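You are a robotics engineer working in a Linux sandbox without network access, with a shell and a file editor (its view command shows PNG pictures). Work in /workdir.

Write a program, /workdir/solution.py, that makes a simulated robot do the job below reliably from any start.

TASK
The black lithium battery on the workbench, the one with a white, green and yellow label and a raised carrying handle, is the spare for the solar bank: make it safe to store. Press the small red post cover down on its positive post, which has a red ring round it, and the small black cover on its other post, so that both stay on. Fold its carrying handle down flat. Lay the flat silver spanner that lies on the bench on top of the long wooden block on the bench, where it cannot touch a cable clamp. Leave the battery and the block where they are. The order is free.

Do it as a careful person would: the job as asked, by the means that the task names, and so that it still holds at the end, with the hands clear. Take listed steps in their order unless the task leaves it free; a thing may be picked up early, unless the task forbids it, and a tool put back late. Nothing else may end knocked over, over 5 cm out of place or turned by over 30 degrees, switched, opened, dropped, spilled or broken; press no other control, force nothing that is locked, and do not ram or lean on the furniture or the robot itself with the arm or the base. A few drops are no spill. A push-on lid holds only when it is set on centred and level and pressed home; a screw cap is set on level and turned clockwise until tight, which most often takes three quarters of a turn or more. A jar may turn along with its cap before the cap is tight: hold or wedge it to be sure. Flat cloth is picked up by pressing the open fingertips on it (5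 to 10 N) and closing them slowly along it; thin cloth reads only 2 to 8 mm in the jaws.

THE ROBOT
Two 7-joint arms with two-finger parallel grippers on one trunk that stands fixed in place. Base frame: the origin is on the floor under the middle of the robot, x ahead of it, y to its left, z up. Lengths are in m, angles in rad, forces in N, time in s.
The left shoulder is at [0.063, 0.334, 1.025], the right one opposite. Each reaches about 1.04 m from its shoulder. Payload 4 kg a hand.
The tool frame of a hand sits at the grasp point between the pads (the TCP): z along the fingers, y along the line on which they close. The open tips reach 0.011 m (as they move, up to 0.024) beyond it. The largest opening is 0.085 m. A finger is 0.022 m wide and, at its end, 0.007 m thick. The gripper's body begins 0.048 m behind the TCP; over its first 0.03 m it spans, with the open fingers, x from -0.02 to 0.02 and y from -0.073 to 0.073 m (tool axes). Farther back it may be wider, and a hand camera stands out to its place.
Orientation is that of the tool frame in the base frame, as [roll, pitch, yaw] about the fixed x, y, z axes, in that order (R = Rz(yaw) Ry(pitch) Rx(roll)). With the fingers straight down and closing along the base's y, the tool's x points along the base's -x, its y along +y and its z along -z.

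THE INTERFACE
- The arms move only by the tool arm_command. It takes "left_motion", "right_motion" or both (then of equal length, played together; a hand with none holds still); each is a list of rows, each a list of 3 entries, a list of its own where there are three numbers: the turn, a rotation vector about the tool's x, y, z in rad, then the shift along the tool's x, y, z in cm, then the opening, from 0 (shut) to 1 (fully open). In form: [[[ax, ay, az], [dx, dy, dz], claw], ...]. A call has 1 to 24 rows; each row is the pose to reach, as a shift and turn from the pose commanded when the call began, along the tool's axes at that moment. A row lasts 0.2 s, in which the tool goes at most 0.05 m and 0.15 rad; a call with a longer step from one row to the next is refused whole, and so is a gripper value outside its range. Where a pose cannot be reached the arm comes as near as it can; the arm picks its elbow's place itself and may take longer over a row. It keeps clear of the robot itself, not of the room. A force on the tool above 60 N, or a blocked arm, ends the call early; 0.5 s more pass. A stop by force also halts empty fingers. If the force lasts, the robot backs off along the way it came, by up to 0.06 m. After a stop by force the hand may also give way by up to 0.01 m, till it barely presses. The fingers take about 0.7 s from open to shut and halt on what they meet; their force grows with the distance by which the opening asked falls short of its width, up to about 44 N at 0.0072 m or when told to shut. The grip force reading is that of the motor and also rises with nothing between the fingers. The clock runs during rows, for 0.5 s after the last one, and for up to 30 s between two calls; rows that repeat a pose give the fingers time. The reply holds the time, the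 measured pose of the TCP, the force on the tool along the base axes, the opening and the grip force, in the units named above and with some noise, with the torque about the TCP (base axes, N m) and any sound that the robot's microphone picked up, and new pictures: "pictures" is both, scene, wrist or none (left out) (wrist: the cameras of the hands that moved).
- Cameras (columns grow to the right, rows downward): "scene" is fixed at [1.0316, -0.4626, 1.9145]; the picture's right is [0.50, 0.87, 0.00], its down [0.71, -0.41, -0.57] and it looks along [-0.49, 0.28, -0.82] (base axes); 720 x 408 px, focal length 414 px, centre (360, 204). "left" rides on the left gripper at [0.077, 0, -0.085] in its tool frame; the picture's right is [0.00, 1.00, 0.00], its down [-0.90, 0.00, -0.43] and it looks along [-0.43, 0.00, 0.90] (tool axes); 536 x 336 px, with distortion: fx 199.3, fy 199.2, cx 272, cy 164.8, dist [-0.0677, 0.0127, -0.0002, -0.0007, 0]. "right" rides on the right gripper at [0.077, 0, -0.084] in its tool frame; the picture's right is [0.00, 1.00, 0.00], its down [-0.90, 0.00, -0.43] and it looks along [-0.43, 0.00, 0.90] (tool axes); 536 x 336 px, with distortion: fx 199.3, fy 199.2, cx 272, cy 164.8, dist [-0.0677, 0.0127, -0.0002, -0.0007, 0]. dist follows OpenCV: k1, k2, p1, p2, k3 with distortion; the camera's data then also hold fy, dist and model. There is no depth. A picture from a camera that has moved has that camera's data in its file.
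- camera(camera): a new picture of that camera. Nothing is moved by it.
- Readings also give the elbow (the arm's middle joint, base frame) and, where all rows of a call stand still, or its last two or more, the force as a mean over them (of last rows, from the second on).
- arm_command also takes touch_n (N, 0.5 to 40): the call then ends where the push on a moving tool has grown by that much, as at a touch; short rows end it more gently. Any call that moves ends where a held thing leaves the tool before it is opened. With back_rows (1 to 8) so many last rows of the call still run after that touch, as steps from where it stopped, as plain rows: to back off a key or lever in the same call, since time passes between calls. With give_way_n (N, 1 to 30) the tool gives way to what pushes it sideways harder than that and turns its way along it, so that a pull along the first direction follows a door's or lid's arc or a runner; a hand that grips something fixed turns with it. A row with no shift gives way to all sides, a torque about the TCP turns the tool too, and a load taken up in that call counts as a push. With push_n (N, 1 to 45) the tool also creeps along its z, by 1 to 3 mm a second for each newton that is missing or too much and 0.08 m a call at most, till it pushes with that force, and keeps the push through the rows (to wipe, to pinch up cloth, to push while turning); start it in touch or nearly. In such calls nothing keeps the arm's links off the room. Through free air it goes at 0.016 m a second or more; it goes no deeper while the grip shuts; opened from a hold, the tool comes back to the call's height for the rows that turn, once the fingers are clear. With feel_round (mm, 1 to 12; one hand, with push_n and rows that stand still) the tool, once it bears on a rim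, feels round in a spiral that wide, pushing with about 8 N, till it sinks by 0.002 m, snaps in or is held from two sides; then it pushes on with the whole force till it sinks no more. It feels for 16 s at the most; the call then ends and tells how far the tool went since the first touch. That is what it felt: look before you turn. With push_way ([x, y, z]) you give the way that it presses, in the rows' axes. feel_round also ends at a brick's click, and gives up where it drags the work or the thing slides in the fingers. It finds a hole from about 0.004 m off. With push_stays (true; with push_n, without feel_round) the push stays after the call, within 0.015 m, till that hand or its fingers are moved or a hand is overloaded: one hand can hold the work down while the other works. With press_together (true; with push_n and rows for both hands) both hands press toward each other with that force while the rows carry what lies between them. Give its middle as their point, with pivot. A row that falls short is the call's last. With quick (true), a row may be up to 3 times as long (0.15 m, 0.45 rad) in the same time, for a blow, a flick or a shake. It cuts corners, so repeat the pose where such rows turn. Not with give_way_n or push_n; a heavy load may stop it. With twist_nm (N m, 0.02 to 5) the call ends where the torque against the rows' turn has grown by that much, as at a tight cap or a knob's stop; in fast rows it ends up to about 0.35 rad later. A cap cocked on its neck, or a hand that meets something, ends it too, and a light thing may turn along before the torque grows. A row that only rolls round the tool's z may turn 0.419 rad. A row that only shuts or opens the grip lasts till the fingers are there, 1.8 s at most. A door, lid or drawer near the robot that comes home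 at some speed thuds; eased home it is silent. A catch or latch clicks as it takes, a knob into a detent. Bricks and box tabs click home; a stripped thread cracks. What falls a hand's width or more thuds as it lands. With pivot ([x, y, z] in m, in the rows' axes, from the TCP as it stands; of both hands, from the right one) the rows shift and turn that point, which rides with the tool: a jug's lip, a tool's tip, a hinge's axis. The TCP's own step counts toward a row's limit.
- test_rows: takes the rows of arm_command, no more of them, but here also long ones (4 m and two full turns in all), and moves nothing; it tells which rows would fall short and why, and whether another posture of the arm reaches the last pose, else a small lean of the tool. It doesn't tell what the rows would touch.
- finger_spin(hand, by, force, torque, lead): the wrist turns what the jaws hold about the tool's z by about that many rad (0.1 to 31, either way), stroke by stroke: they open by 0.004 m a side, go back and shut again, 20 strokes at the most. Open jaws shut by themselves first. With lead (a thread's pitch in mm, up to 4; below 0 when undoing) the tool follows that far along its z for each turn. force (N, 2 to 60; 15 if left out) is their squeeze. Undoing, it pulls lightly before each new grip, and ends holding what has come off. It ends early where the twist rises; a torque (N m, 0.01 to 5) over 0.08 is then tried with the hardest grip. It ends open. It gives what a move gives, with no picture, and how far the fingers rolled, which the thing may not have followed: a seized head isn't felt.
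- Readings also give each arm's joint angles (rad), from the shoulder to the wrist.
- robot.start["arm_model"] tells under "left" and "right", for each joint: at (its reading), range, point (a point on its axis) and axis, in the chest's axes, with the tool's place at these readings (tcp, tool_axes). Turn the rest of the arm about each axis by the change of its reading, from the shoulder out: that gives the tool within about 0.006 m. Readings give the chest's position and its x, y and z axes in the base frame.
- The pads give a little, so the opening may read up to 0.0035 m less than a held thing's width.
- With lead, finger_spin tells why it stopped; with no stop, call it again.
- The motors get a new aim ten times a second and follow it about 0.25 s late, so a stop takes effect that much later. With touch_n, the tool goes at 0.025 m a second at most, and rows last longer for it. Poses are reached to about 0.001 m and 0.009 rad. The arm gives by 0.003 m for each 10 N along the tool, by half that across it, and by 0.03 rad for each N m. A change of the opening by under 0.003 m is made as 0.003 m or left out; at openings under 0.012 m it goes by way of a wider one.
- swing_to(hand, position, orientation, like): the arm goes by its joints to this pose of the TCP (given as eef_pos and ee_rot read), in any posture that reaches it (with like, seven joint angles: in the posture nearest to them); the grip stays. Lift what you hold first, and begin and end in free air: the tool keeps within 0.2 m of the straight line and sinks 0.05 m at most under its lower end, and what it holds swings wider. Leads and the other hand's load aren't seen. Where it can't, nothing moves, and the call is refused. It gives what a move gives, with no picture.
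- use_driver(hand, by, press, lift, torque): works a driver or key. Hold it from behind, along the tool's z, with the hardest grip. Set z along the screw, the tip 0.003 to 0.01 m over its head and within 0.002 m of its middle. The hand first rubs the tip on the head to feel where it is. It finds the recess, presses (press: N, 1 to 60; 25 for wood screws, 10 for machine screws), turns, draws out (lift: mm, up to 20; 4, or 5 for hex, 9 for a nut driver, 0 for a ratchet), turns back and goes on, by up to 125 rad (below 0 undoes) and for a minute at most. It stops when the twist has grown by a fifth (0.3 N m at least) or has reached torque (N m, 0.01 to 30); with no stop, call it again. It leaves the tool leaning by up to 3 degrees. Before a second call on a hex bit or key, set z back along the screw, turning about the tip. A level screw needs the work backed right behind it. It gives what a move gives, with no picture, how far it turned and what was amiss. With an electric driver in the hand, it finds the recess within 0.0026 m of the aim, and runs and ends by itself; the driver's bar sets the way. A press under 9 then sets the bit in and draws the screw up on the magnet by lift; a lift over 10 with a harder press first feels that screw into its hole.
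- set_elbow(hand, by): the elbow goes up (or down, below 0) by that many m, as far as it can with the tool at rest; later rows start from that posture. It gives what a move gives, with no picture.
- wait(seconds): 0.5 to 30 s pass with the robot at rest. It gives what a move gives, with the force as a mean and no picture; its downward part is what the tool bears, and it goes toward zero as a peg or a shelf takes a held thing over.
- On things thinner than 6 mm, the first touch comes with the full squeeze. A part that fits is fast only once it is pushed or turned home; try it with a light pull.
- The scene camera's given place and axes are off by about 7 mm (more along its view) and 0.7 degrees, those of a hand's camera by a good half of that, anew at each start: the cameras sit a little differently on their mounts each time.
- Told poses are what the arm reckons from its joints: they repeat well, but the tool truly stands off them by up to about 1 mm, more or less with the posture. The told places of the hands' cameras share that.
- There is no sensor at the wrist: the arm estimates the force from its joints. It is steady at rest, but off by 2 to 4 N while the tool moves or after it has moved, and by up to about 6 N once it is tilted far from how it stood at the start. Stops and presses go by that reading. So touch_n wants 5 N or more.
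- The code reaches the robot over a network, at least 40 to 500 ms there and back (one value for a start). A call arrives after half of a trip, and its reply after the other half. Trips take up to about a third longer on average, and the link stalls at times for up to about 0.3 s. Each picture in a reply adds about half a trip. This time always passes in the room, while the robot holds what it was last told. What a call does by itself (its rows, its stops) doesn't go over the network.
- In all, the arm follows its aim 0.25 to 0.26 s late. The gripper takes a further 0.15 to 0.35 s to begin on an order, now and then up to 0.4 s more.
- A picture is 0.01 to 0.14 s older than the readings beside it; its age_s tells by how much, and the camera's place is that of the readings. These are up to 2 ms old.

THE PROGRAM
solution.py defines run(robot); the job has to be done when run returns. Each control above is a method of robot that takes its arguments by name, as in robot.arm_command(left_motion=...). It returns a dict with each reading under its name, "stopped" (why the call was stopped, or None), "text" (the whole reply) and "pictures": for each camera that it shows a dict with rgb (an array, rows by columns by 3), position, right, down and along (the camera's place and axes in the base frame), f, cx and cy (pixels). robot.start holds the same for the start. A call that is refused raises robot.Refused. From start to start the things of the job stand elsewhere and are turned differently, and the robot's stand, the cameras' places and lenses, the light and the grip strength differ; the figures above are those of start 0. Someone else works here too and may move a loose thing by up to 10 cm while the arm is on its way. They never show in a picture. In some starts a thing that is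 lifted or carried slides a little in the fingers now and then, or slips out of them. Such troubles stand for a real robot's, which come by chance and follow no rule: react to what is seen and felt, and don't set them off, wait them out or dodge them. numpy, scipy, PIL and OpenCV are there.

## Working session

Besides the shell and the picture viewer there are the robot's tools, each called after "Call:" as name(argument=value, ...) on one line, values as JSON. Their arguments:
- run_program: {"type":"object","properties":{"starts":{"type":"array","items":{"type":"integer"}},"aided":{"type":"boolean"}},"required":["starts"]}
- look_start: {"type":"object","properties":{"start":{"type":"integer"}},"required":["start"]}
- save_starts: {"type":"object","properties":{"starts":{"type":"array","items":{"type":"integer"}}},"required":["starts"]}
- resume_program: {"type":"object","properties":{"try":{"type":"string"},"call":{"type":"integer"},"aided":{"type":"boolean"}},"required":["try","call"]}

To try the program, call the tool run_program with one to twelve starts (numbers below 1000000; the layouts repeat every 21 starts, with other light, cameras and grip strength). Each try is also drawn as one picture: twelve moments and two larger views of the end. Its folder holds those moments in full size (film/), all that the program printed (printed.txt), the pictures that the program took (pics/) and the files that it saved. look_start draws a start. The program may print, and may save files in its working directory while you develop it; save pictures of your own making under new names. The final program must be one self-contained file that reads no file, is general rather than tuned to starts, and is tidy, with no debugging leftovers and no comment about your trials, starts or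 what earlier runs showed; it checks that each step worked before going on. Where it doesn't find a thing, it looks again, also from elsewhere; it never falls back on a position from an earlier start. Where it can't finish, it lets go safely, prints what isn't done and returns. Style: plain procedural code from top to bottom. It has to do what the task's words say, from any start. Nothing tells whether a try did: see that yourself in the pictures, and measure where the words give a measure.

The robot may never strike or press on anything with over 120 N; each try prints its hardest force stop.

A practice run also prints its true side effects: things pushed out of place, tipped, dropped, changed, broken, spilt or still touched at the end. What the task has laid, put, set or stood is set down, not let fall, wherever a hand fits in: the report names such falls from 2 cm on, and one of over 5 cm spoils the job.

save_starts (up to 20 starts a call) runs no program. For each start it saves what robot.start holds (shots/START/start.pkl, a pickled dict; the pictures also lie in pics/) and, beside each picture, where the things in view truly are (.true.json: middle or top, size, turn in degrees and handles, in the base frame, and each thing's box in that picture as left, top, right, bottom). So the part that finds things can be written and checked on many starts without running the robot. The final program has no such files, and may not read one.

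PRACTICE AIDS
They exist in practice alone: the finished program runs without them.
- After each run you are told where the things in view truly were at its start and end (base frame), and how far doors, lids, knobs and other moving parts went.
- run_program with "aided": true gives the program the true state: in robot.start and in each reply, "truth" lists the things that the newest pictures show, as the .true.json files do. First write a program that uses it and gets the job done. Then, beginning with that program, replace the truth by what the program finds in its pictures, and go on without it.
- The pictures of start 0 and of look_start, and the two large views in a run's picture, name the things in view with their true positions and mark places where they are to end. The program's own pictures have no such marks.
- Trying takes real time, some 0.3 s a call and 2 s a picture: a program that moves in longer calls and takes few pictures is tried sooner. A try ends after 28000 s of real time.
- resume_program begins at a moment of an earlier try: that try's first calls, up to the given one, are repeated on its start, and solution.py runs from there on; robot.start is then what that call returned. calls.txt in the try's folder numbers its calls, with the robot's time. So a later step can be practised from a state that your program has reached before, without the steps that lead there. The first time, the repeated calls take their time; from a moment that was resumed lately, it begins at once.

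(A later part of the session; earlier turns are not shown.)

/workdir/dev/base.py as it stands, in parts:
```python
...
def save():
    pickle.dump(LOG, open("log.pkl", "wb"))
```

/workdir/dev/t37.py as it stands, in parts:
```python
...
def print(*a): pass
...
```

View /tmp/m95.png

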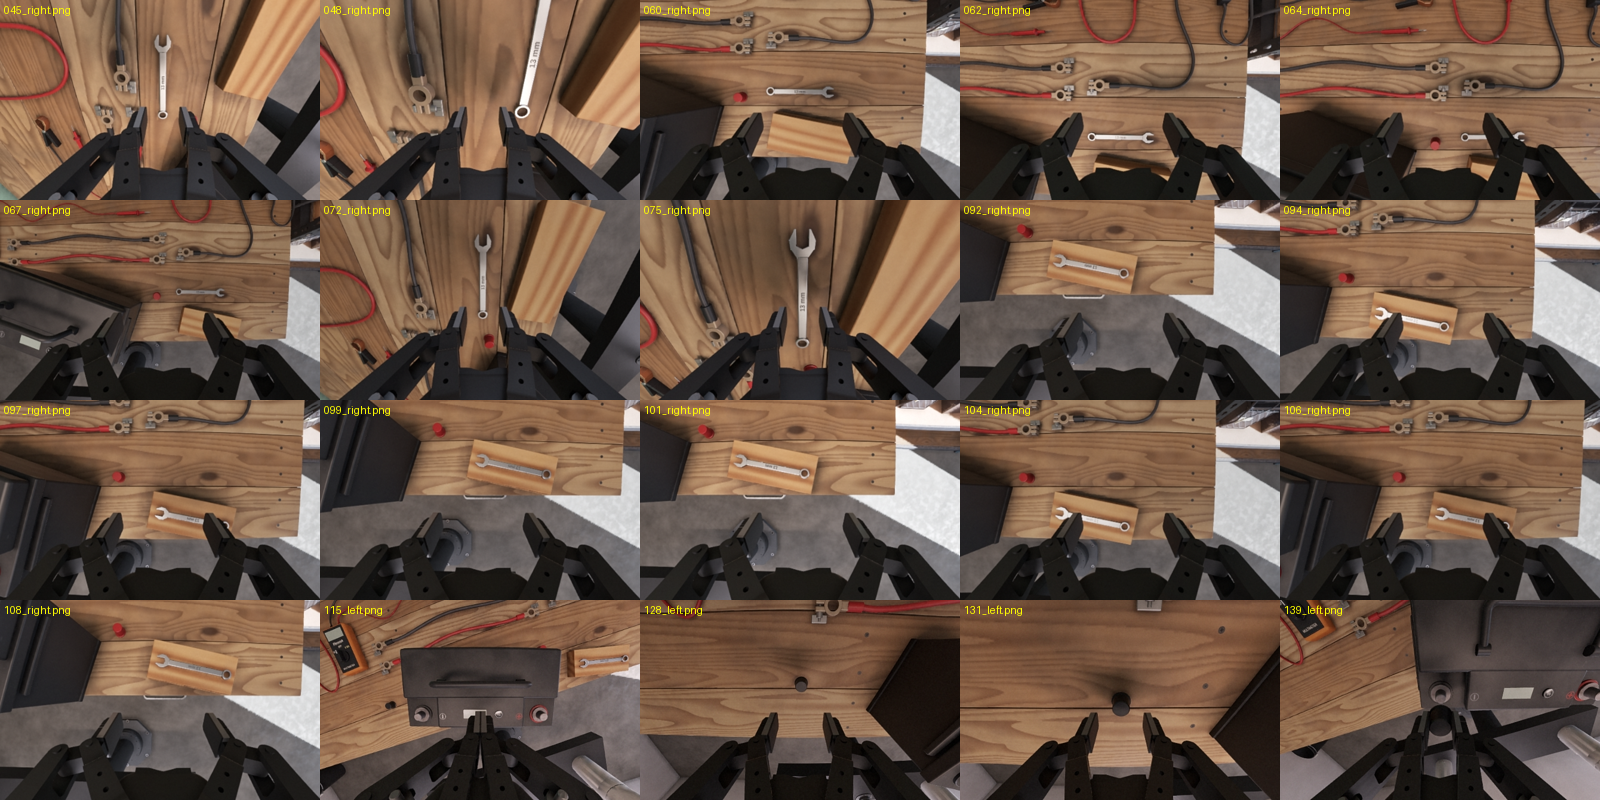

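View /tmp/m99.png

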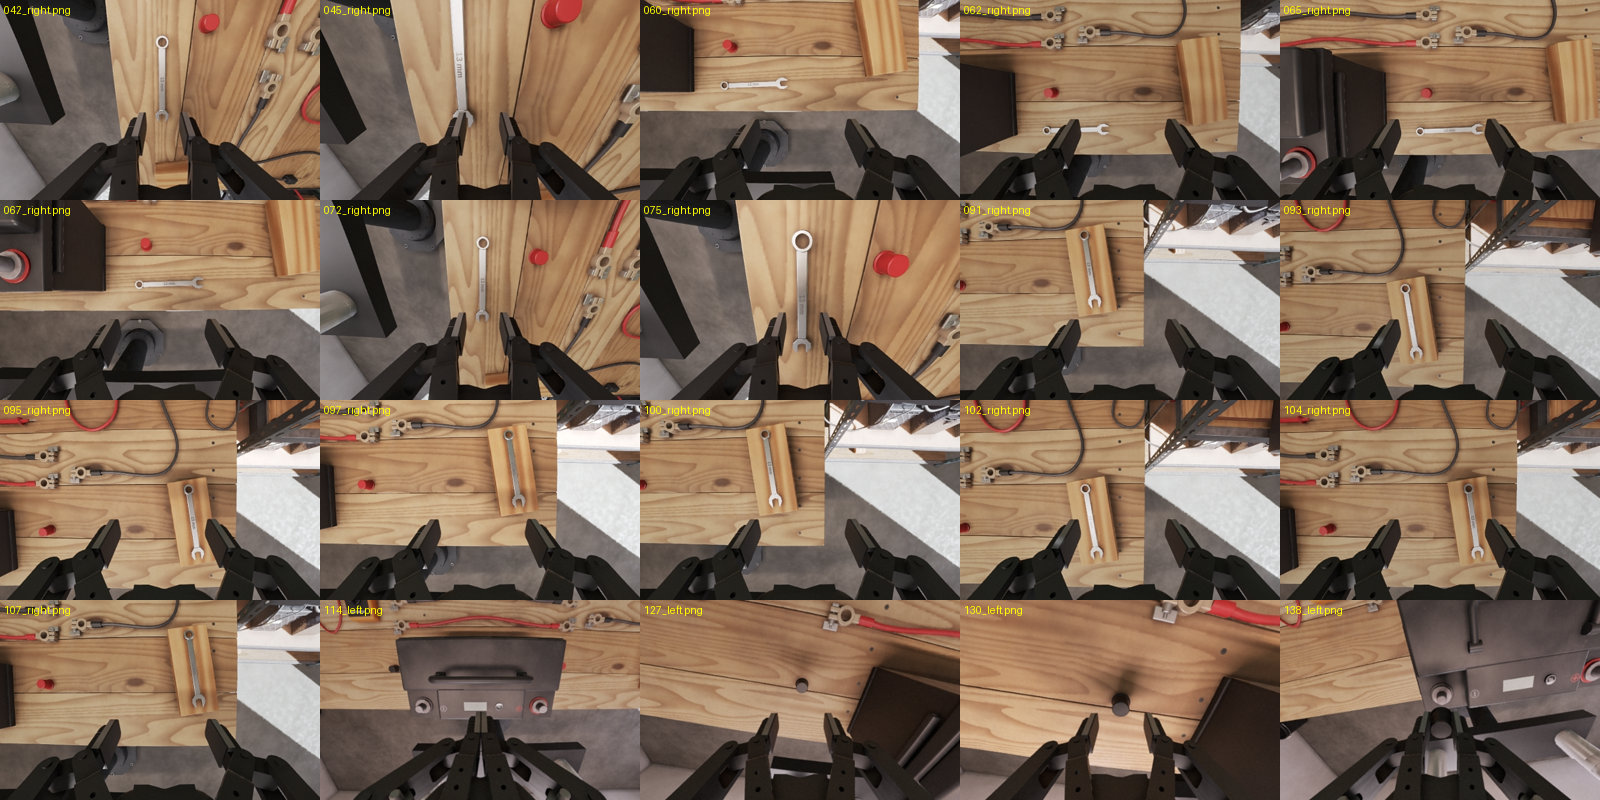

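View /tmp/ends026.png

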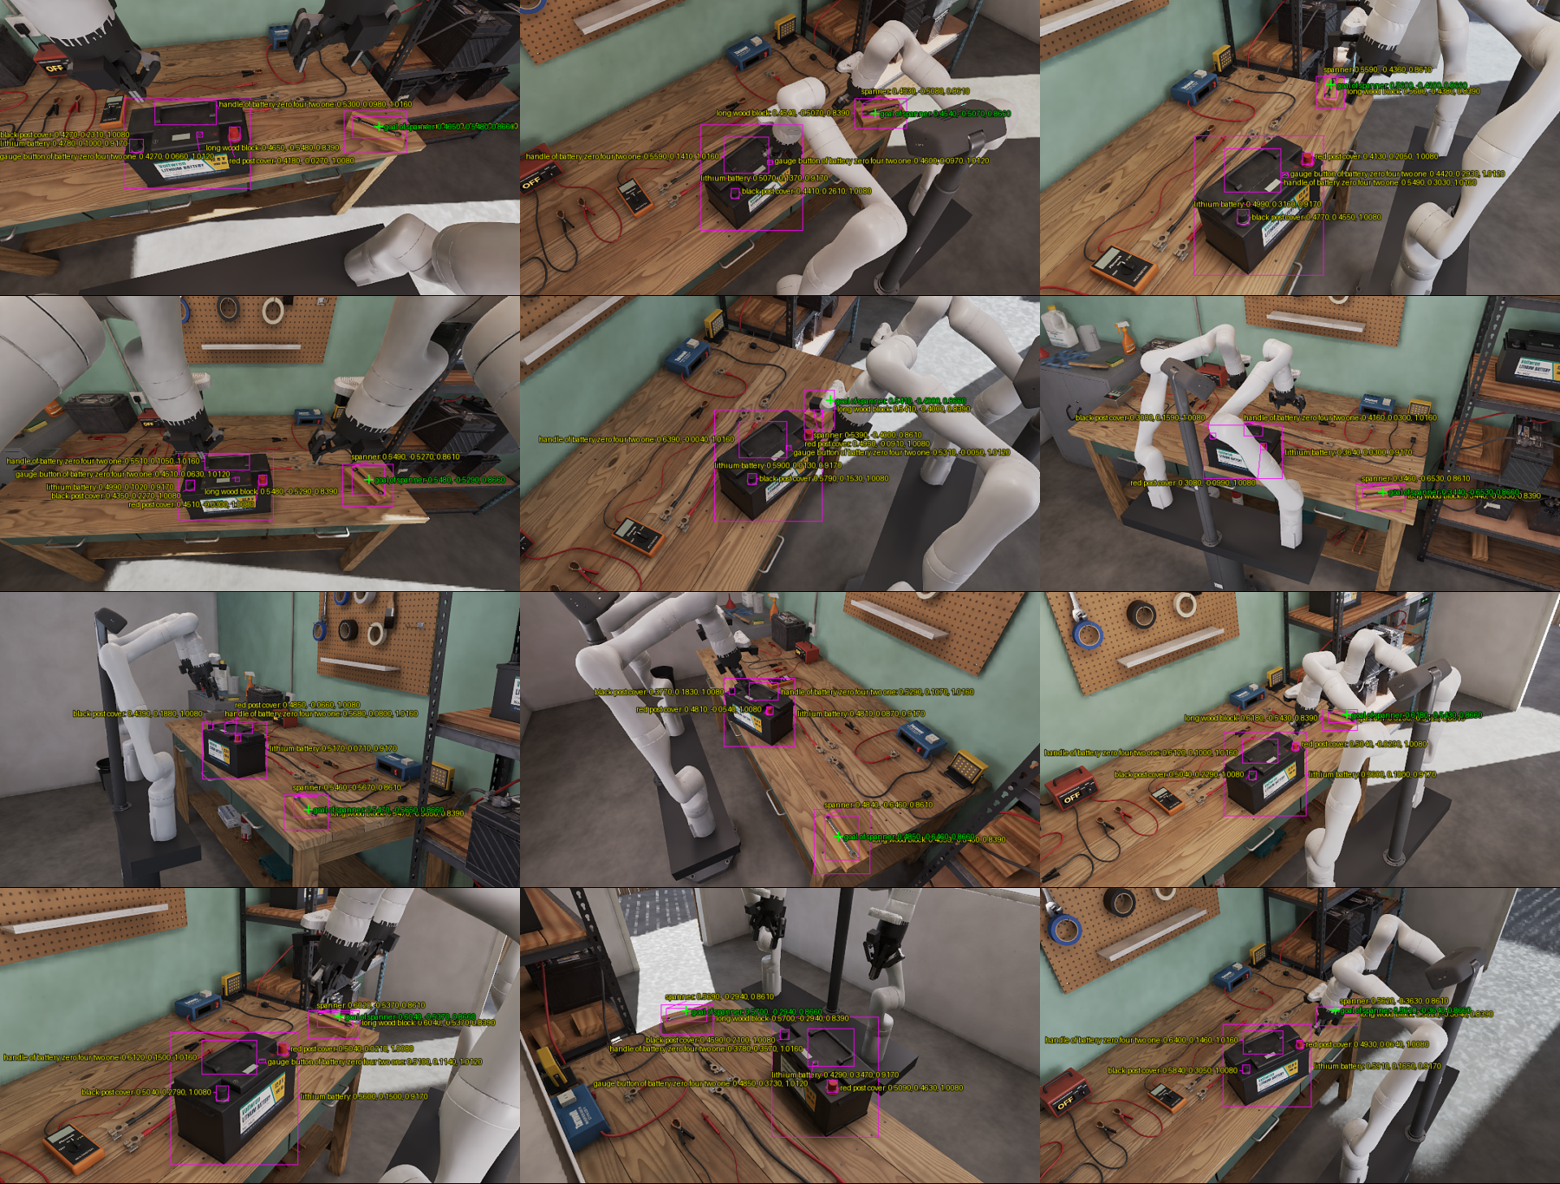

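Call:
run_program(starts=[103,104,105,106,107,108,109,110,111])

```text
start 103: the program ran to its end; ended at 316 s after 141 calls; force stops 0; side effects: none; picture: runs/027_start103/film.png
truly, at the start (base frame, m): lithium battery middle [0.49, 0.192, 0.917], turned -163.0 degrees; handle of battery zero four two one middle [0.502, 0.195, 1.056], turned to 90.0 degrees (shut 0.0, open 92.0); spanner middle [0.542, -0.262, 0.823], turned 158.0 degrees; long wood block middle [0.506, -0.533, 0.839], turned -143.0 degrees; gauge button of battery zero four two one middle [0.453, 0.143, 1.012], slid to -0.0 (shut 0.0, open 0.002); red post cover middle [0.54, -0.12, 0.832], turned -90.0 degrees
truly, at the end (base frame, m): lithium battery middle [0.49, 0.192, 0.917], turned -163.0 degrees; handle of battery zero four two one middle [0.54, 0.207, 1.016], turned to -0.0 degrees (shut 0.0, open 92.0); spanner middle [0.506, -0.533, 0.861], turned -143.0 degrees; long wood block middle [0.506, -0.533, 0.839], turned -143.0 degrees; gauge button of battery zero four two one middle [0.453, 0.143, 1.012], slid to -0.0 (shut 0.0, open 0.002); black post cover middle [0.399, 0.299, 1.008], turned -140.0 degrees; red post cover middle [0.474, 0.052, 1.008], turned -73.0 degrees
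truly, parts that move: handle of battery zero four two one turns from 0 (shut) to 92 (open) degrees: 90 at the start, -0 to 90 on the way, -0 at the end; gauge button of battery zero four two one slides from 0 (shut) to 2 (open) mm: -0 at the start, -0 to -0 on the way, -0 at the end; multimeter dial turns from -50 (shut) to 50 (open) degrees: 0 at the start, 0 to 0 on the way, 0 at the end; wing nut of the left red link clamp turns from 0 (shut) to 180 (open) degrees: 0 at the start, 0 to 0 on the way, 0 at the end; wing nut of the left black link clamp turns from 0 (shut) to 180 (open) degrees: 0 at the start, 0 to 0 on the way, 0 at the end; wing nut of the black inverter clamp turns from 0 (shut) to 180 (open) degrees: 0 at the start, 0 to 0 on the way, 0 at the end; wing nut of the right red link clamp turns from 0 (shut) to 180 (open) degrees: -0 at the start, -0 to -0 on the way, -0 at the end; wing nut of the right black link clamp turns from 0 (shut) to 180 (open) degrees: -0 at the start, -0 to -0 on the way, -0 at the end
Done.

start 104: the program ran to its end; ended at 347 s after 162 calls; force stops 0; side effects: none; picture: runs/027_start104/film.png
truly, at the start (base frame, m): lithium battery middle [0.56, 0.1, 0.917], turned 180.0 degrees; handle of battery zero four two one middle [0.572, 0.1, 1.056], turned to 90.0 degrees (shut 0.0, open 92.0); spanner middle [0.565, -0.242, 0.823], turned 9.0 degrees; long wood block middle [0.506, -0.428, 0.839], turned 179.0 degrees; gauge button of battery zero four two one middle [0.51, 0.064, 1.012], slid to -0.0 (shut 0.0, open 0.002)
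truly, at the end (base frame, m): lithium battery middle [0.56, 0.1, 0.917], turned 180.0 degrees; handle of battery zero four two one middle [0.612, 0.1, 1.016], turned to -0.0 degrees (shut 0.0, open 92.0); spanner middle [0.504, -0.428, 0.861], turned -1.0 degrees; long wood block middle [0.506, -0.428, 0.839], turned 179.0 degrees; black post cover middle [0.504, 0.229, 1.008], turned -111.0 degrees; gauge button of battery zero four two one middle [0.51, 0.064, 1.012], slid to -0.0 (shut 0.0, open 0.002); red post cover middle [0.504, -0.029, 1.008], turned -82.0 degrees
truly, parts that move: handle of battery zero four two one turns from 0 (shut) to 92 (open) degrees: 90 at the start, -0 to 90 on the way, -0 at the end; gauge button of battery zero four two one slides from 0 (shut) to 2 (open) mm: -0 at the start, -0 to -0 on the way, -0 at the end; wing nut of the left red link clamp turns from 0 (shut) to 180 (open) degrees: 0 at the start, 0 to 0 on the way, 0 at the end; multimeter dial turns from -50 (shut) to 50 (open) degrees: 0 at the start, 0 to 0 on the way, 0 at the end; wing nut of the left black link clamp turns from 0 (shut) to 180 (open) degrees: 0 at the start, 0 to 0 on the way, 0 at the end; wing nut of the black inverter clamp turns from 0 (shut) to 180 (open) degrees: 0 at the start, 0 to 0 on the way, 0 at the end; wing nut of the right red link clamp turns from 0 (shut) to 180 (open) degrees: -0 at the start, -0 to -0 on the way, -0 at the end; right bench drawer slides from 0 (shut) to 360 (open) mm: 0 at the start, 0 to 0 on the way, 0 at the end
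Done.

start 105: the program ran to its end; ended at 300 s after 139 calls; force stops 0; side effects: none; picture: runs/027_start105/film.png
truly, at the start (base frame, m): lithium battery middle [0.575, 0.011, 0.917], turned 4.0 degrees; handle of battery zero four two one middle [0.563, 0.01, 1.056], turned to 90.0 degrees (shut 0.0, open 92.0); spanner middle [0.567, -0.303, 0.823], turned 174.0 degrees; long wood block middle [0.571, -0.58, 0.839], turned 96.0 degrees
truly, at the end (base frame, m): lithium battery middle [0.575, 0.011, 0.917], turned 4.0 degrees; handle of battery zero four two one middle [0.523, 0.007, 1.016], turned to -0.0 degrees (shut 0.0, open 92.0); spanner middle [0.57, -0.579, 0.861], turned 96.0 degrees; long wood block middle [0.571, -0.58, 0.839], turned 96.0 degrees; red post cover middle [0.621, 0.144, 1.008], turned -101.0 degrees; black post cover middle [0.641, -0.113, 1.008], turned -130.0 degrees
truly, parts that move: handle of battery zero four two one turns from 0 (shut) to 92 (open) degrees: 90 at the start, -0 to 90 on the way, -0 at the end; wing nut of the left red link clamp turns from 0 (shut) to 180 (open) degrees: 0 at the start, 0 to 0 on the way, 0 at the end; multimeter dial turns from -50 (shut) to 50 (open) degrees: 0 at the start, 0 to 0 on the way, 0 at the end; wing nut of the left black link clamp turns from 0 (shut) to 180 (open) degrees: 0 at the start, 0 to 0 on the way, 0 at the end; gauge button of battery zero four two one slides from 0 (shut) to 2 (open) mm: -0 at the start, -0 to -0 on the way, -0 at the end; wing nut of the black inverter clamp turns from 0 (shut) to 180 (open) degrees: 0 at the start, 0 to 0 on the way, 0 at the end; wing nut of the right red link clamp turns from 0 (shut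) to 180 (open) degrees: -0 at the start, -0 to -0 on the way, -0 at the end; right bench drawer slides from 0 (shut) to 360 (open) mm: 0 at the start, 0 to 0 on the way, 0 at the end
Done.

start 106: the program ran to its end; ended at 386 s after 167 calls; force stops 0; side effects: none; picture: runs/027_start106/film.png
truly, at the start (base frame, m): lithium battery middle [0.592, 0.209, 0.917], turned 178.0 degrees; handle of battery zero four two one middle [0.604, 0.208, 1.056], turned to 90.0 degrees (shut 0.0, open 92.0); spanner middle [0.588, -0.203, 0.823], turned 6.0 degrees; long wood block middle [0.573, -0.419, 0.839], turned 7.0 degrees; gauge button of battery zero four two one middle [0.541, 0.175, 1.012], slid to -0.0 (shut 0.0, open 0.002)
truly, at the end (base frame, m): lithium battery middle [0.592, 0.209, 0.917], turned 178.0 degrees; handle of battery zero four two one middle [0.644, 0.207, 1.016], turned to -0.0 degrees (shut 0.0, open 92.0); spanner middle [0.572, -0.418, 0.861], turned 8.0 degrees; long wood block middle [0.573, -0.419, 0.839], turned 7.0 degrees; gauge button of battery zero four two one middle [0.541, 0.175, 1.012], slid to -0.0 (shut 0.0, open 0.002); red post cover middle [0.531, 0.082, 1.008], turned -93.0 degrees; black post cover middle [0.541, 0.34, 1.008], turned -157.0 degrees
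truly, parts that move: handle of battery zero four two one turns from 0 (shut) to 92 (open) degrees: 90 at the start, -0 to 90 on the way, -0 at the end; gauge button of battery zero four two one slides from 0 (shut) to 2 (open) mm: -0 at the start, -0 to -0 on the way, -0 at the end; wing nut of the left red link clamp turns from 0 (shut) to 180 (open) degrees: 0 at the start, 0 to 0 on the way, 0 at the end; multimeter dial turns from -50 (shut) to 50 (open) degrees: 0 at the start, 0 to 0 on the way, 0 at the end; wing nut of the left black link clamp turns from 0 (shut) to 180 (open) degrees: 0 at the start, 0 to 0 on the way, 0 at the end; wing nut of the black inverter clamp turns from 0 (shut) to 180 (open) degrees: 0 at the start, 0 to 0 on the way, 0 at the end; wing nut of the right red link clamp turns from 0 (shut) to 180 (open) degrees: -0 at the start, -0 to -0 on the way, -0 at the end; right bench drawer slides from 0 (shut) to 360 (open) mm: 0 at the start, 0 to 0 on the way, 0 at the end
Done.

start 107: the program ran to its end; ended at 345 s after 163 calls; force stops 0; side effects: none; picture: runs/027_start107/film.png
truly, at the start (base frame, m): lithium battery middle [0.56, 0.15, 0.917], turned 180.0 degrees; handle of battery zero four two one middle [0.572, 0.15, 1.056], turned to 90.0 degrees (shut 0.0, open 92.0); spanner middle [0.481, -0.12, 0.823], turned -87.0 degrees; long wood block middle [0.624, -0.332, 0.839], turned -87.0 degrees; gauge button of battery zero four two one middle [0.51, 0.114, 1.012], slid to -0.0 (shut 0.0, open 0.002)
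truly, at the end (base frame, m): lithium battery middle [0.56, 0.15, 0.917], turned -180.0 degrees; handle of battery zero four two one middle [0.612, 0.15, 1.016], turned to -0.0 degrees (shut 0.0, open 92.0); spanner middle [0.622, -0.333, 0.861], turned 94.0 degrees; long wood block middle [0.624, -0.332, 0.839], turned -87.0 degrees; red post cover middle [0.504, 0.021, 1.008], turned -71.0 degrees; gauge button of battery zero four two one middle [0.51, 0.114, 1.012], slid to -0.0 (shut 0.0, open 0.002); black post cover middle [0.504, 0.279, 1.008], turned -111.0 degrees
truly, parts that move: handle of battery zero four two one turns from 0 (shut) to 92 (open) degrees: 90 at the start, -0 to 90 on the way, -0 at the end; gauge button of battery zero four two one slides from 0 (shut) to 2 (open) mm: -0 at the start, -0 to -0 on the way, -0 at the end; wing nut of the left red link clamp turns from 0 (shut) to 180 (open) degrees: 0 at the start, 0 to 0 on the way, 0 at the end; multimeter dial turns from -50 (shut) to 50 (open) degrees: 0 at the start, 0 to 0 on the way, 0 at the end; wing nut of the left black link clamp turns from 0 (shut) to 180 (open) degrees: 0 at the start, 0 to 0 on the way, 0 at the end; wing nut of the black inverter clamp turns from 0 (shut) to 180 (open) degrees: 0 at the start, 0 to 0 on the way, 0 at the end; wing nut of the right red link clamp turns from 0 (shut) to 180 (open) degrees: -0 at the start, -0 to -0 on the way, -0 at the end; right bench drawer slides from 0 (shut) to 360 (open) mm: 0 at the start, 0 to 0 on the way, 0 at the end
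Done.

start 108: the program ran to its end; ended at 319 s after 138 calls; force stops 0; side effects: none; picture: runs/027_start108/film.png
truly, at the start (base frame, m): lithium battery middle [0.56, 0.15, 0.917], turned 180.0 degrees; handle of battery zero four two one middle [0.572, 0.15, 1.056], turned to 90.0 degrees (shut 0.0, open 92.0); spanner middle [0.475, -0.198, 0.823], turned 97.0 degrees; long wood block middle [0.575, -0.482, 0.839], turned 117.0 degrees; gauge button of battery zero four two one middle [0.51, 0.114, 1.012], slid to -0.0 (shut 0.0, open 0.002)
truly, at the end (base frame, m): lithium battery middle [0.56, 0.15, 0.917], turned 180.0 degrees; handle of battery zero four two one middle [0.612, 0.15, 1.016], turned to -0.0 degrees (shut 0.0, open 92.0); spanner middle [0.575, -0.482, 0.861], turned -63.0 degrees; long wood block middle [0.575, -0.482, 0.839], turned 117.0 degrees; gauge button of battery zero four two one middle [0.51, 0.114, 1.012], slid to -0.0 (shut 0.0, open 0.002); black post cover middle [0.504, 0.279, 1.008], turned -111.0 degrees; red post cover middle [0.504, 0.021, 1.008], turned -71.0 degrees
truly, parts that move: handle of battery zero four two one turns from 0 (shut) to 92 (open) degrees: 90 at the start, -0 to 90 on the way, -0 at the end; gauge button of battery zero four two one slides from 0 (shut) to 2 (open) mm: -0 at the start, -0 to -0 on the way, -0 at the end; wing nut of the left red link clamp turns from 0 (shut) to 180 (open) degrees: 0 at the start, 0 to 0 on the way, 0 at the end; multimeter dial turns from -50 (shut) to 50 (open) degrees: 0 at the start, 0 to 0 on the way, 0 at the end; wing nut of the left black link clamp turns from 0 (shut) to 180 (open) degrees: 0 at the start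, 0 to 0 on the way, 0 at the end; wing nut of the black inverter clamp turns from 0 (shut) to 180 (open) degrees: 0 at the start, 0 to 0 on the way, 0 at the end; wing nut of the right red link clamp turns from 0 (shut) to 180 (open) degrees: -0 at the start, -0 to -0 on the way, -0 at the end; right bench drawer slides from 0 (shut) to 360 (open) mm: 0 at the start, 0 to 0 on the way, 0 at the end
Done.

start 109: the program ran to its end; ended at 334 s after 140 calls; force stops 0; side effects: none; picture: runs/027_start109/film.png
truly, at the start (base frame, m): lithium battery middle [0.56, 0.15, 0.917], turned 180.0 degrees; handle of battery zero four two one middle [0.572, 0.15, 1.056], turned to 90.0 degrees (shut 0.0, open 92.0); spanner middle [0.524, -0.14, 0.823], turned -75.0 degrees; long wood block middle [0.589, -0.529, 0.839], turned 104.0 degrees; gauge button of battery zero four two one middle [0.51, 0.114, 1.012], slid to -0.0 (shut 0.0, open 0.002)
truly, at the end (base frame, m): lithium battery middle [0.56, 0.15, 0.917], turned 180.0 degrees; handle of battery zero four two one middle [0.612, 0.15, 1.016], turned to -0.0 degrees (shut 0.0, open 92.0); spanner middle [0.587, -0.529, 0.861], turned -76.0 degrees; long wood block middle [0.589, -0.529, 0.839], turned 104.0 degrees; gauge button of battery zero four two one middle [0.51, 0.114, 1.012], slid to -0.0 (shut 0.0, open 0.002); red post cover middle [0.504, 0.021, 1.008], turned -71.0 degrees; black post cover middle [0.504, 0.279, 1.008], turned -111.0 degrees
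truly, parts that move: handle of battery zero four two one turns from 0 (shut) to 92 (open) degrees: 90 at the start, -0 to 90 on the way, -0 at the end; gauge button of battery zero four two one slides from 0 (shut) to 2 (open) mm: -0 at the start, -0 to -0 on the way, -0 at the end; wing nut of the left red link clamp turns from 0 (shut) to 180 (open) degrees: 0 at the start, 0 to 0 on the way, 0 at the end; multimeter dial turns from -50 (shut) to 50 (open) degrees: 0 at the start, 0 to 0 on the way, 0 at the end; wing nut of the left black link clamp turns from 0 (shut) to 180 (open) degrees: 0 at the start, 0 to 0 on the way, 0 at the end; wing nut of the black inverter clamp turns from 0 (shut) to 180 (open) degrees: 0 at the start, 0 to 0 on the way, 0 at the end; wing nut of the right red link clamp turns from 0 (shut) to 180 (open) degrees: -0 at the start, -0 to -0 on the way, -0 at the end; wing nut of the right black link clamp turns from 0 (shut) to 180 (open) degrees: -0 at the start, -0 to -0 on the way, -0 at the end
Done.

start 110: the program ran to its end; ended at 307 s after 138 calls; force stops 0; side effects: none; picture: runs/027_start110/film.png
truly, at the start (base frame, m): lithium battery middle [0.61, 0.15, 0.917], turned 180.0 degrees; handle of battery zero four two one middle [0.622, 0.15, 1.056], turned to 90.0 degrees (shut 0.0, open 92.0); spanner middle [0.553, -0.19, 0.823], turned 161.0 degrees; long wood block middle [0.632, -0.538, 0.839], turned -44.0 degrees; gauge button of battery zero four two one middle [0.56, 0.114, 1.012], slid to -0.0 (shut 0.0, open 0.002)
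truly, at the end (base frame, m): lithium battery middle [0.61, 0.15, 0.917], turned 180.0 degrees; handle of battery zero four two one middle [0.662, 0.15, 1.016], turned to -0.0 degrees (shut 0.0, open 92.0); spanner middle [0.631, -0.538, 0.861], turned 135.0 degrees; long wood block middle [0.632, -0.538, 0.839], turned -44.0 degrees; gauge button of battery zero four two one middle [0.56, 0.114, 1.012], slid to -0.0 (shut 0.0, open 0.002); black post cover middle [0.554, 0.279, 1.008], turned -110.0 degrees; red post cover middle [0.554, 0.021, 1.008], turned -71.0 degrees
truly, parts that move: handle of battery zero four two one turns from 0 (shut) to 92 (open) degrees: 90 at the start, -0 to 90 on the way, -0 at the end; gauge button of battery zero four two one slides from 0 (shut) to 2 (open) mm: -0 at the start, -0 to -0 on the way, -0 at the end; wing nut of the left red link clamp turns from 0 (shut) to 180 (open) degrees: 0 at the start, 0 to 0 on the way, 0 at the end; multimeter dial turns from -50 (shut) to 50 (open) degrees: 0 at the start, 0 to 0 on the way, 0 at the end; wing nut of the left black link clamp turns from 0 (shut) to 180 (open) degrees: 0 at the start, 0 to 0 on the way, 0 at the end; wing nut of the black inverter clamp turns from 0 (shut) to 180 (open) degrees: 0 at the start, 0 to 0 on the way, 0 at the end; wing nut of the right red link clamp turns from 0 (shut) to 180 (open) degrees: -0 at the start, -0 to -0 on the way, -0 at the end; right bench drawer slides from 0 (shut) to 360 (open) mm: 0 at the start, 0 to 0 on the way, 0 at the end
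Done.

start 111: the program ran to its end; ended at 452 s after 196 calls; force stops 0; side effects: none; picture: runs/027_start111/film.png
truly, at the start (base frame, m): lithium battery middle [0.57, 0.022, 0.917], turned 174.0 degrees; handle of battery zero four two one middle [0.582, 0.021, 1.056], turned to 90.0 degrees (shut 0.0, open 92.0); spanner middle [0.573, -0.319, 0.823], turned -4.0 degrees; long wood block middle [0.613, -0.619, 0.839], turned 10.0 degrees; gauge button of battery zero four two one middle [0.517, -0.009, 1.012], slid to -0.0 (shut 0.0, open 0.002)
truly, at the end (base frame, m): lithium battery middle [0.57, 0.022, 0.917], turned 174.0 degrees; handle of battery zero four two one middle [0.622, 0.017, 1.016], turned to -0.0 degrees (shut 0.0, open 92.0); spanner middle [0.612, -0.616, 0.861], turned 10.0 degrees; long wood block middle [0.613, -0.619, 0.839], turned 10.0 degrees; black post cover middle [0.527, 0.156, 1.008], turned -177.0 degrees; gauge button of battery zero four two one middle [0.517, -0.009, 1.012], slid to -0.0 (shut 0.0, open 0.002); red post cover middle [0.502, -0.101, 1.008], turned -38.0 degrees
truly, parts that move: handle of battery zero four two one turns from 0 (shut) to 92 (open) degrees: 90 at the start, -0 to 90 on the way, -0 at the end; gauge button of battery zero four two one slides from 0 (shut) to 2 (open) mm: -0 at the start, -0 to -0 on the way, -0 at the end; wing nut of the left red link clamp turns from 0 (shut) to 180 (open) degrees: 0 at the start, 0 to 0 on the way, 0 at the end; multimeter dial turns from -50 (shut) to 50 (open) degrees: 0 at the start, 0 to 0 on the way, 0 at the end; wing nut of the left black link clamp turns from 0 (shut) to 180 (open) degrees: 0 at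 the start, 0 to 0 on the way, 0 at the end; wing nut of the black inverter clamp turns from 0 (shut) to 180 (open) degrees: 0 at the start, 0 to 0 on the way, 0 at the end; wing nut of the right red link clamp turns from 0 (shut) to 180 (open) degrees: -0 at the start, -0 to -0 on the way, -0 at the end; right bench drawer slides from 0 (shut) to 360 (open) mm: 0 at the start, 0 to 0 on the way, 0 at the end
Done.
```

```bash
cd /workdir && for d in runs/026_* runs/027_*; do echo -n "${d##*start}:$(ls $d/pics | grep -c png) "; done; echo; for s in 104 106 107 111; do echo $s $(ls runs/027_start$s/pics | grep png | sed 's/.png//; s/_right/r/; s/_left/l/; s/_scene/s/' | tail -n +14); done
python3 - <<'E'
from PIL import Image, ImageDraw
import glob
for s in (104,106,107,111):
    fs=[f for f in sorted(glob.glob('/workdir/runs/027_start%d/pics/*.png'%s)) if 'scene' not in f][12:-4]
    M=Image.new('RGB',(6*256,(len(fs)+5)//6*160))
    for k,f in enumerate(fs):
        im=Image.open(f).convert('RGB').resize((256,160)); ImageDraw.Draw(im).text((4,4),f.split('/')[-1][:5],fill=(255,255,0)); M.paste(im,(k%6*256,k//6*160))
    M.save('/tmp/m%d.png'%s)
E
```

```text
100:34 101:34 102:34 91:34 92:34 93:34 94:34 95:40 96:34 97:34 98:34 99:40 103:34 104:40 105:34 106:40 107:40 108:34 109:34 110:34 111:48 
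104 041r 044r 057r 060r 062r 065r 070r 073r 089r 091r 093r 095r 098r 100r 103r 105r 112l 125l 128l 136l 154r 156r 165r 183r 185r 187r 189r
106 042r 045r 062r 064r 066r 069r 071r 074r 076r 079r 086l 099l 102l 113l 133r 136r 150l 152l 154l 156l 164r 166r 176r 190r 192r 194r 196r
107 043r 046r 051r 053r 056r 058r 063r 066r 087r 089r 091r 093r 096r 098r 100r 102r 110l 123l 125l 136l 154r 157r 165r 184r 186r 188r 190r
111 042r 045r 062r 064r 066r 069r 071r 074r 076r 079r 086l 099l 102l 113l 116l 118l 120l 125l 127l 132l 134l 153l 156l 158l 160l 164l 167l 174l 192r 195r 206r 221r 224r 226r 228r
```

View /tmp/m104.png

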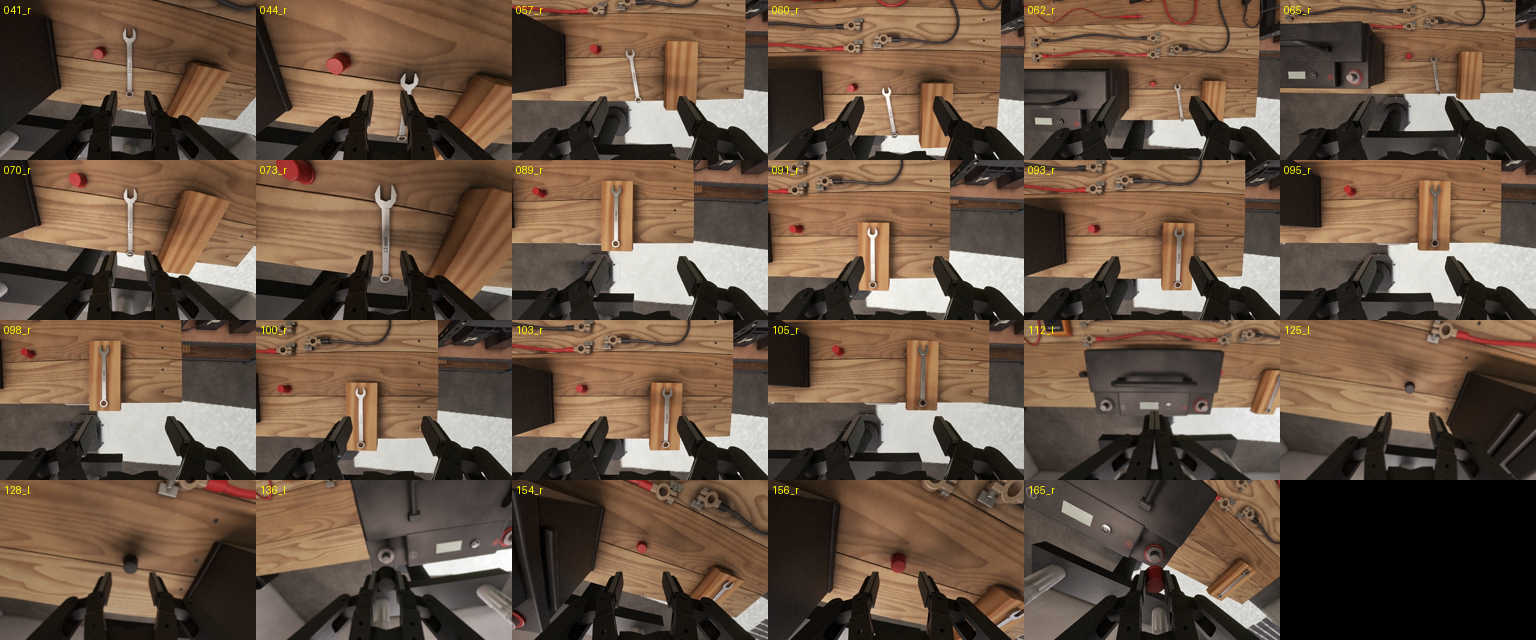

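View /tmp/m106.png

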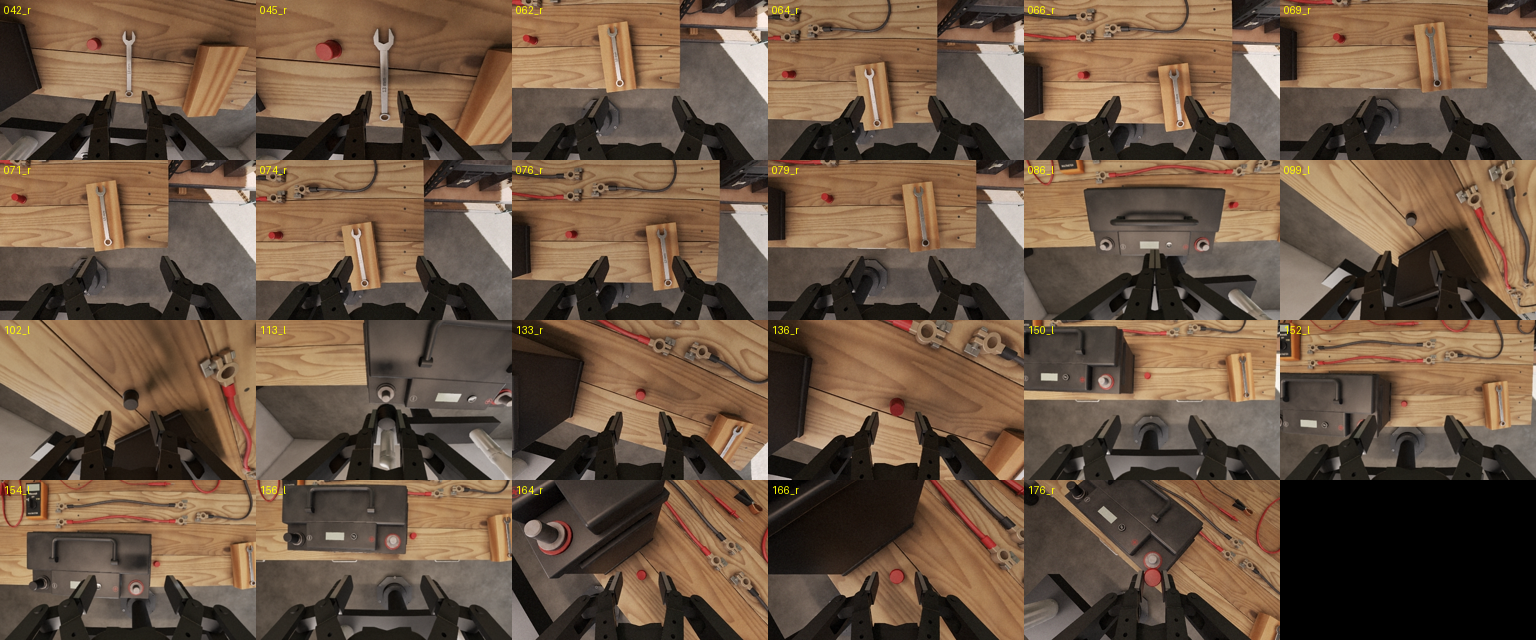

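View /tmp/m107.png

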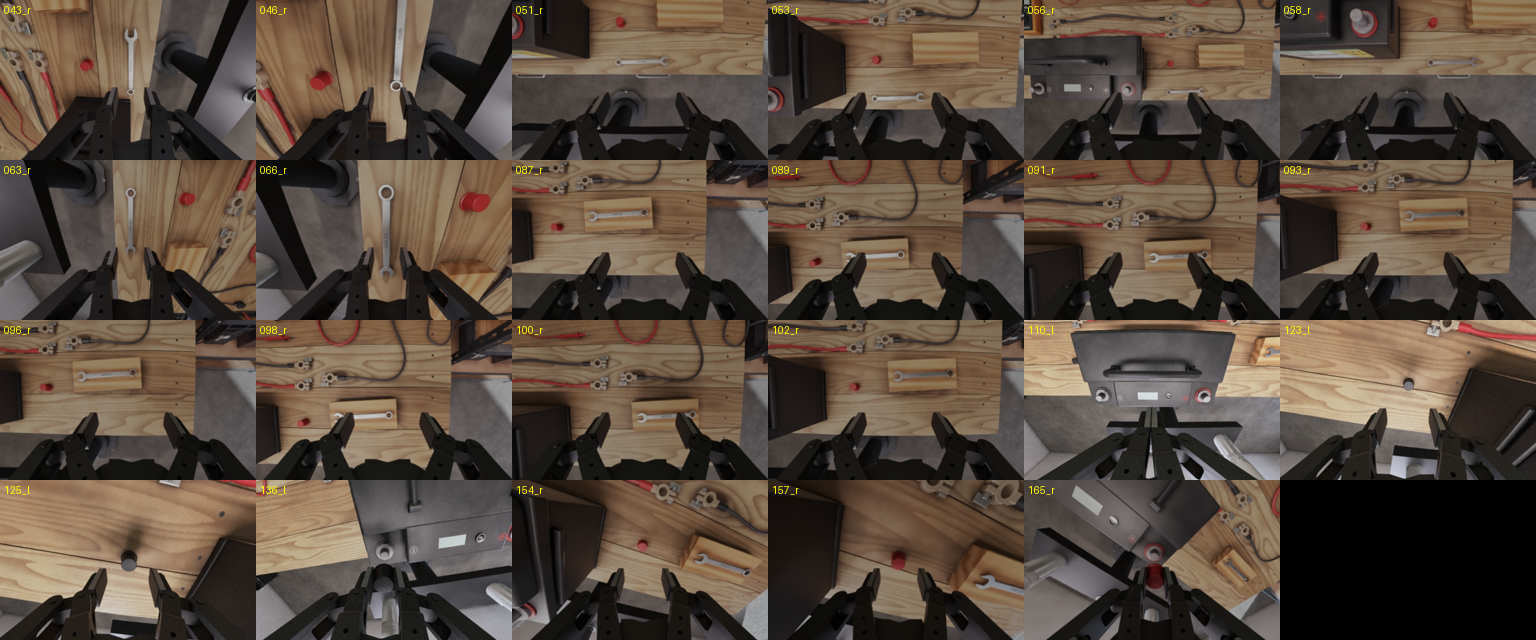

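View /tmp/m111.png

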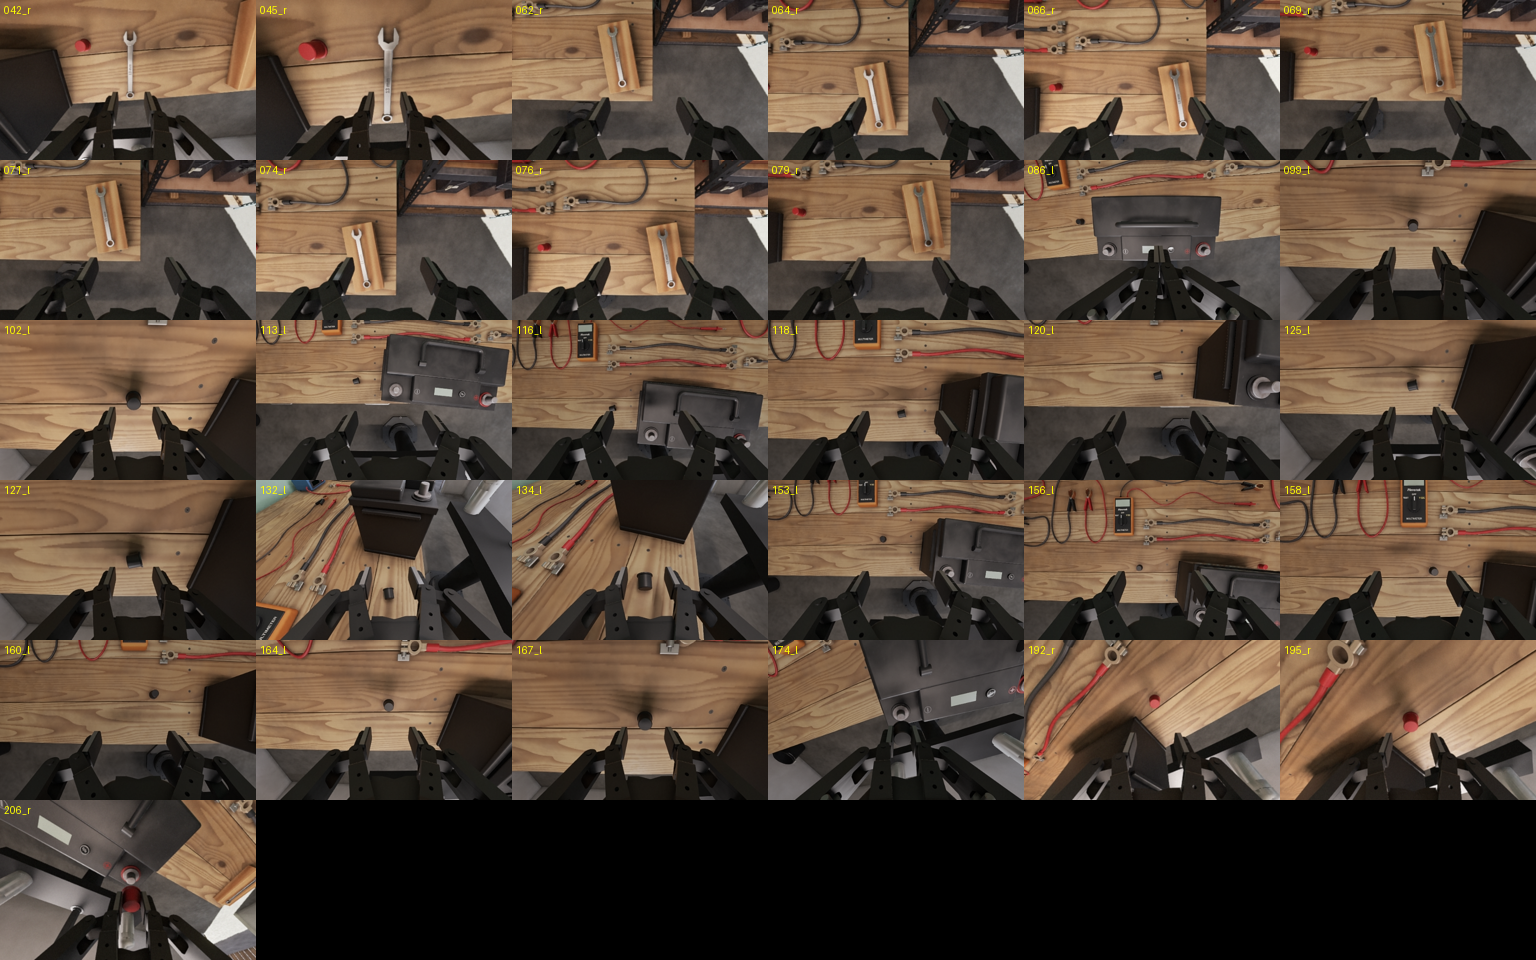

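```bash
cd /workdir && python3 - <<'E'
for d in ('026_start91','026_start95','026_start99','027_start104','027_start107'):
    t=[float(l.split()[1]) for l in open('runs/%s/calls.txt'%d)]
    print(d[-3:],' '.join('%.1f'%(b-a) for a,b in zip(t[26:48],t[27:49])))
E
cmp solution.py runs/027_start111/solution.py && cmp solution.py runs/026_start91/solution.py && echo "solution.py is the tested file"; grep -c "DEV" solution.py; grep -n "^import\|^from" solution.py; grep -n -i "start [0-9]\|trial\|earlier run\|layout" solution.py
```

```text
t91 19.4 2.4 0.9 0.8 4.9 0.9 1.6 2.9 0.9 2.2 1.3 2.0 3.2 0.8 2.1 1.8 2.7 2.2 0.9 1.8 0.8 1.8
t95 20.5 4.0 2.5 1.1 1.0 5.2 1.1 2.0 3.1 1.0 2.3 2.4 1.4 4.1 2.5 1.0 2.0 1.1 1.8 1.1 2.0 1.1
t99 18.7 2.3 1.0 1.0 5.1 1.0 1.9 1.2 1.3 1.1 2.7 1.0 2.2 2.4 1.3 4.1 2.6 1.0 1.9 1.0 2.0 1.0
104 20.9 2.7 0.9 0.9 5.0 0.9 1.7 1.1 1.2 2.7 0.9 2.3 2.3 1.3 1.8 2.3 0.9 1.6 0.9 2.0 0.9 1.7
107 21.9 3.6 2.4 0.8 0.8 4.8 0.8 1.8 3.8 2.2 0.8 1.6 0.8 1.9 0.8 1.8 0.8 5.4 2.2 0.8 0.8 4.9
solution.py is the tested file
0
8:import cv2
9:import numpy as np
10:from scipy.optimize import minimize
11:from scipy.spatial.transform import Rotation
```

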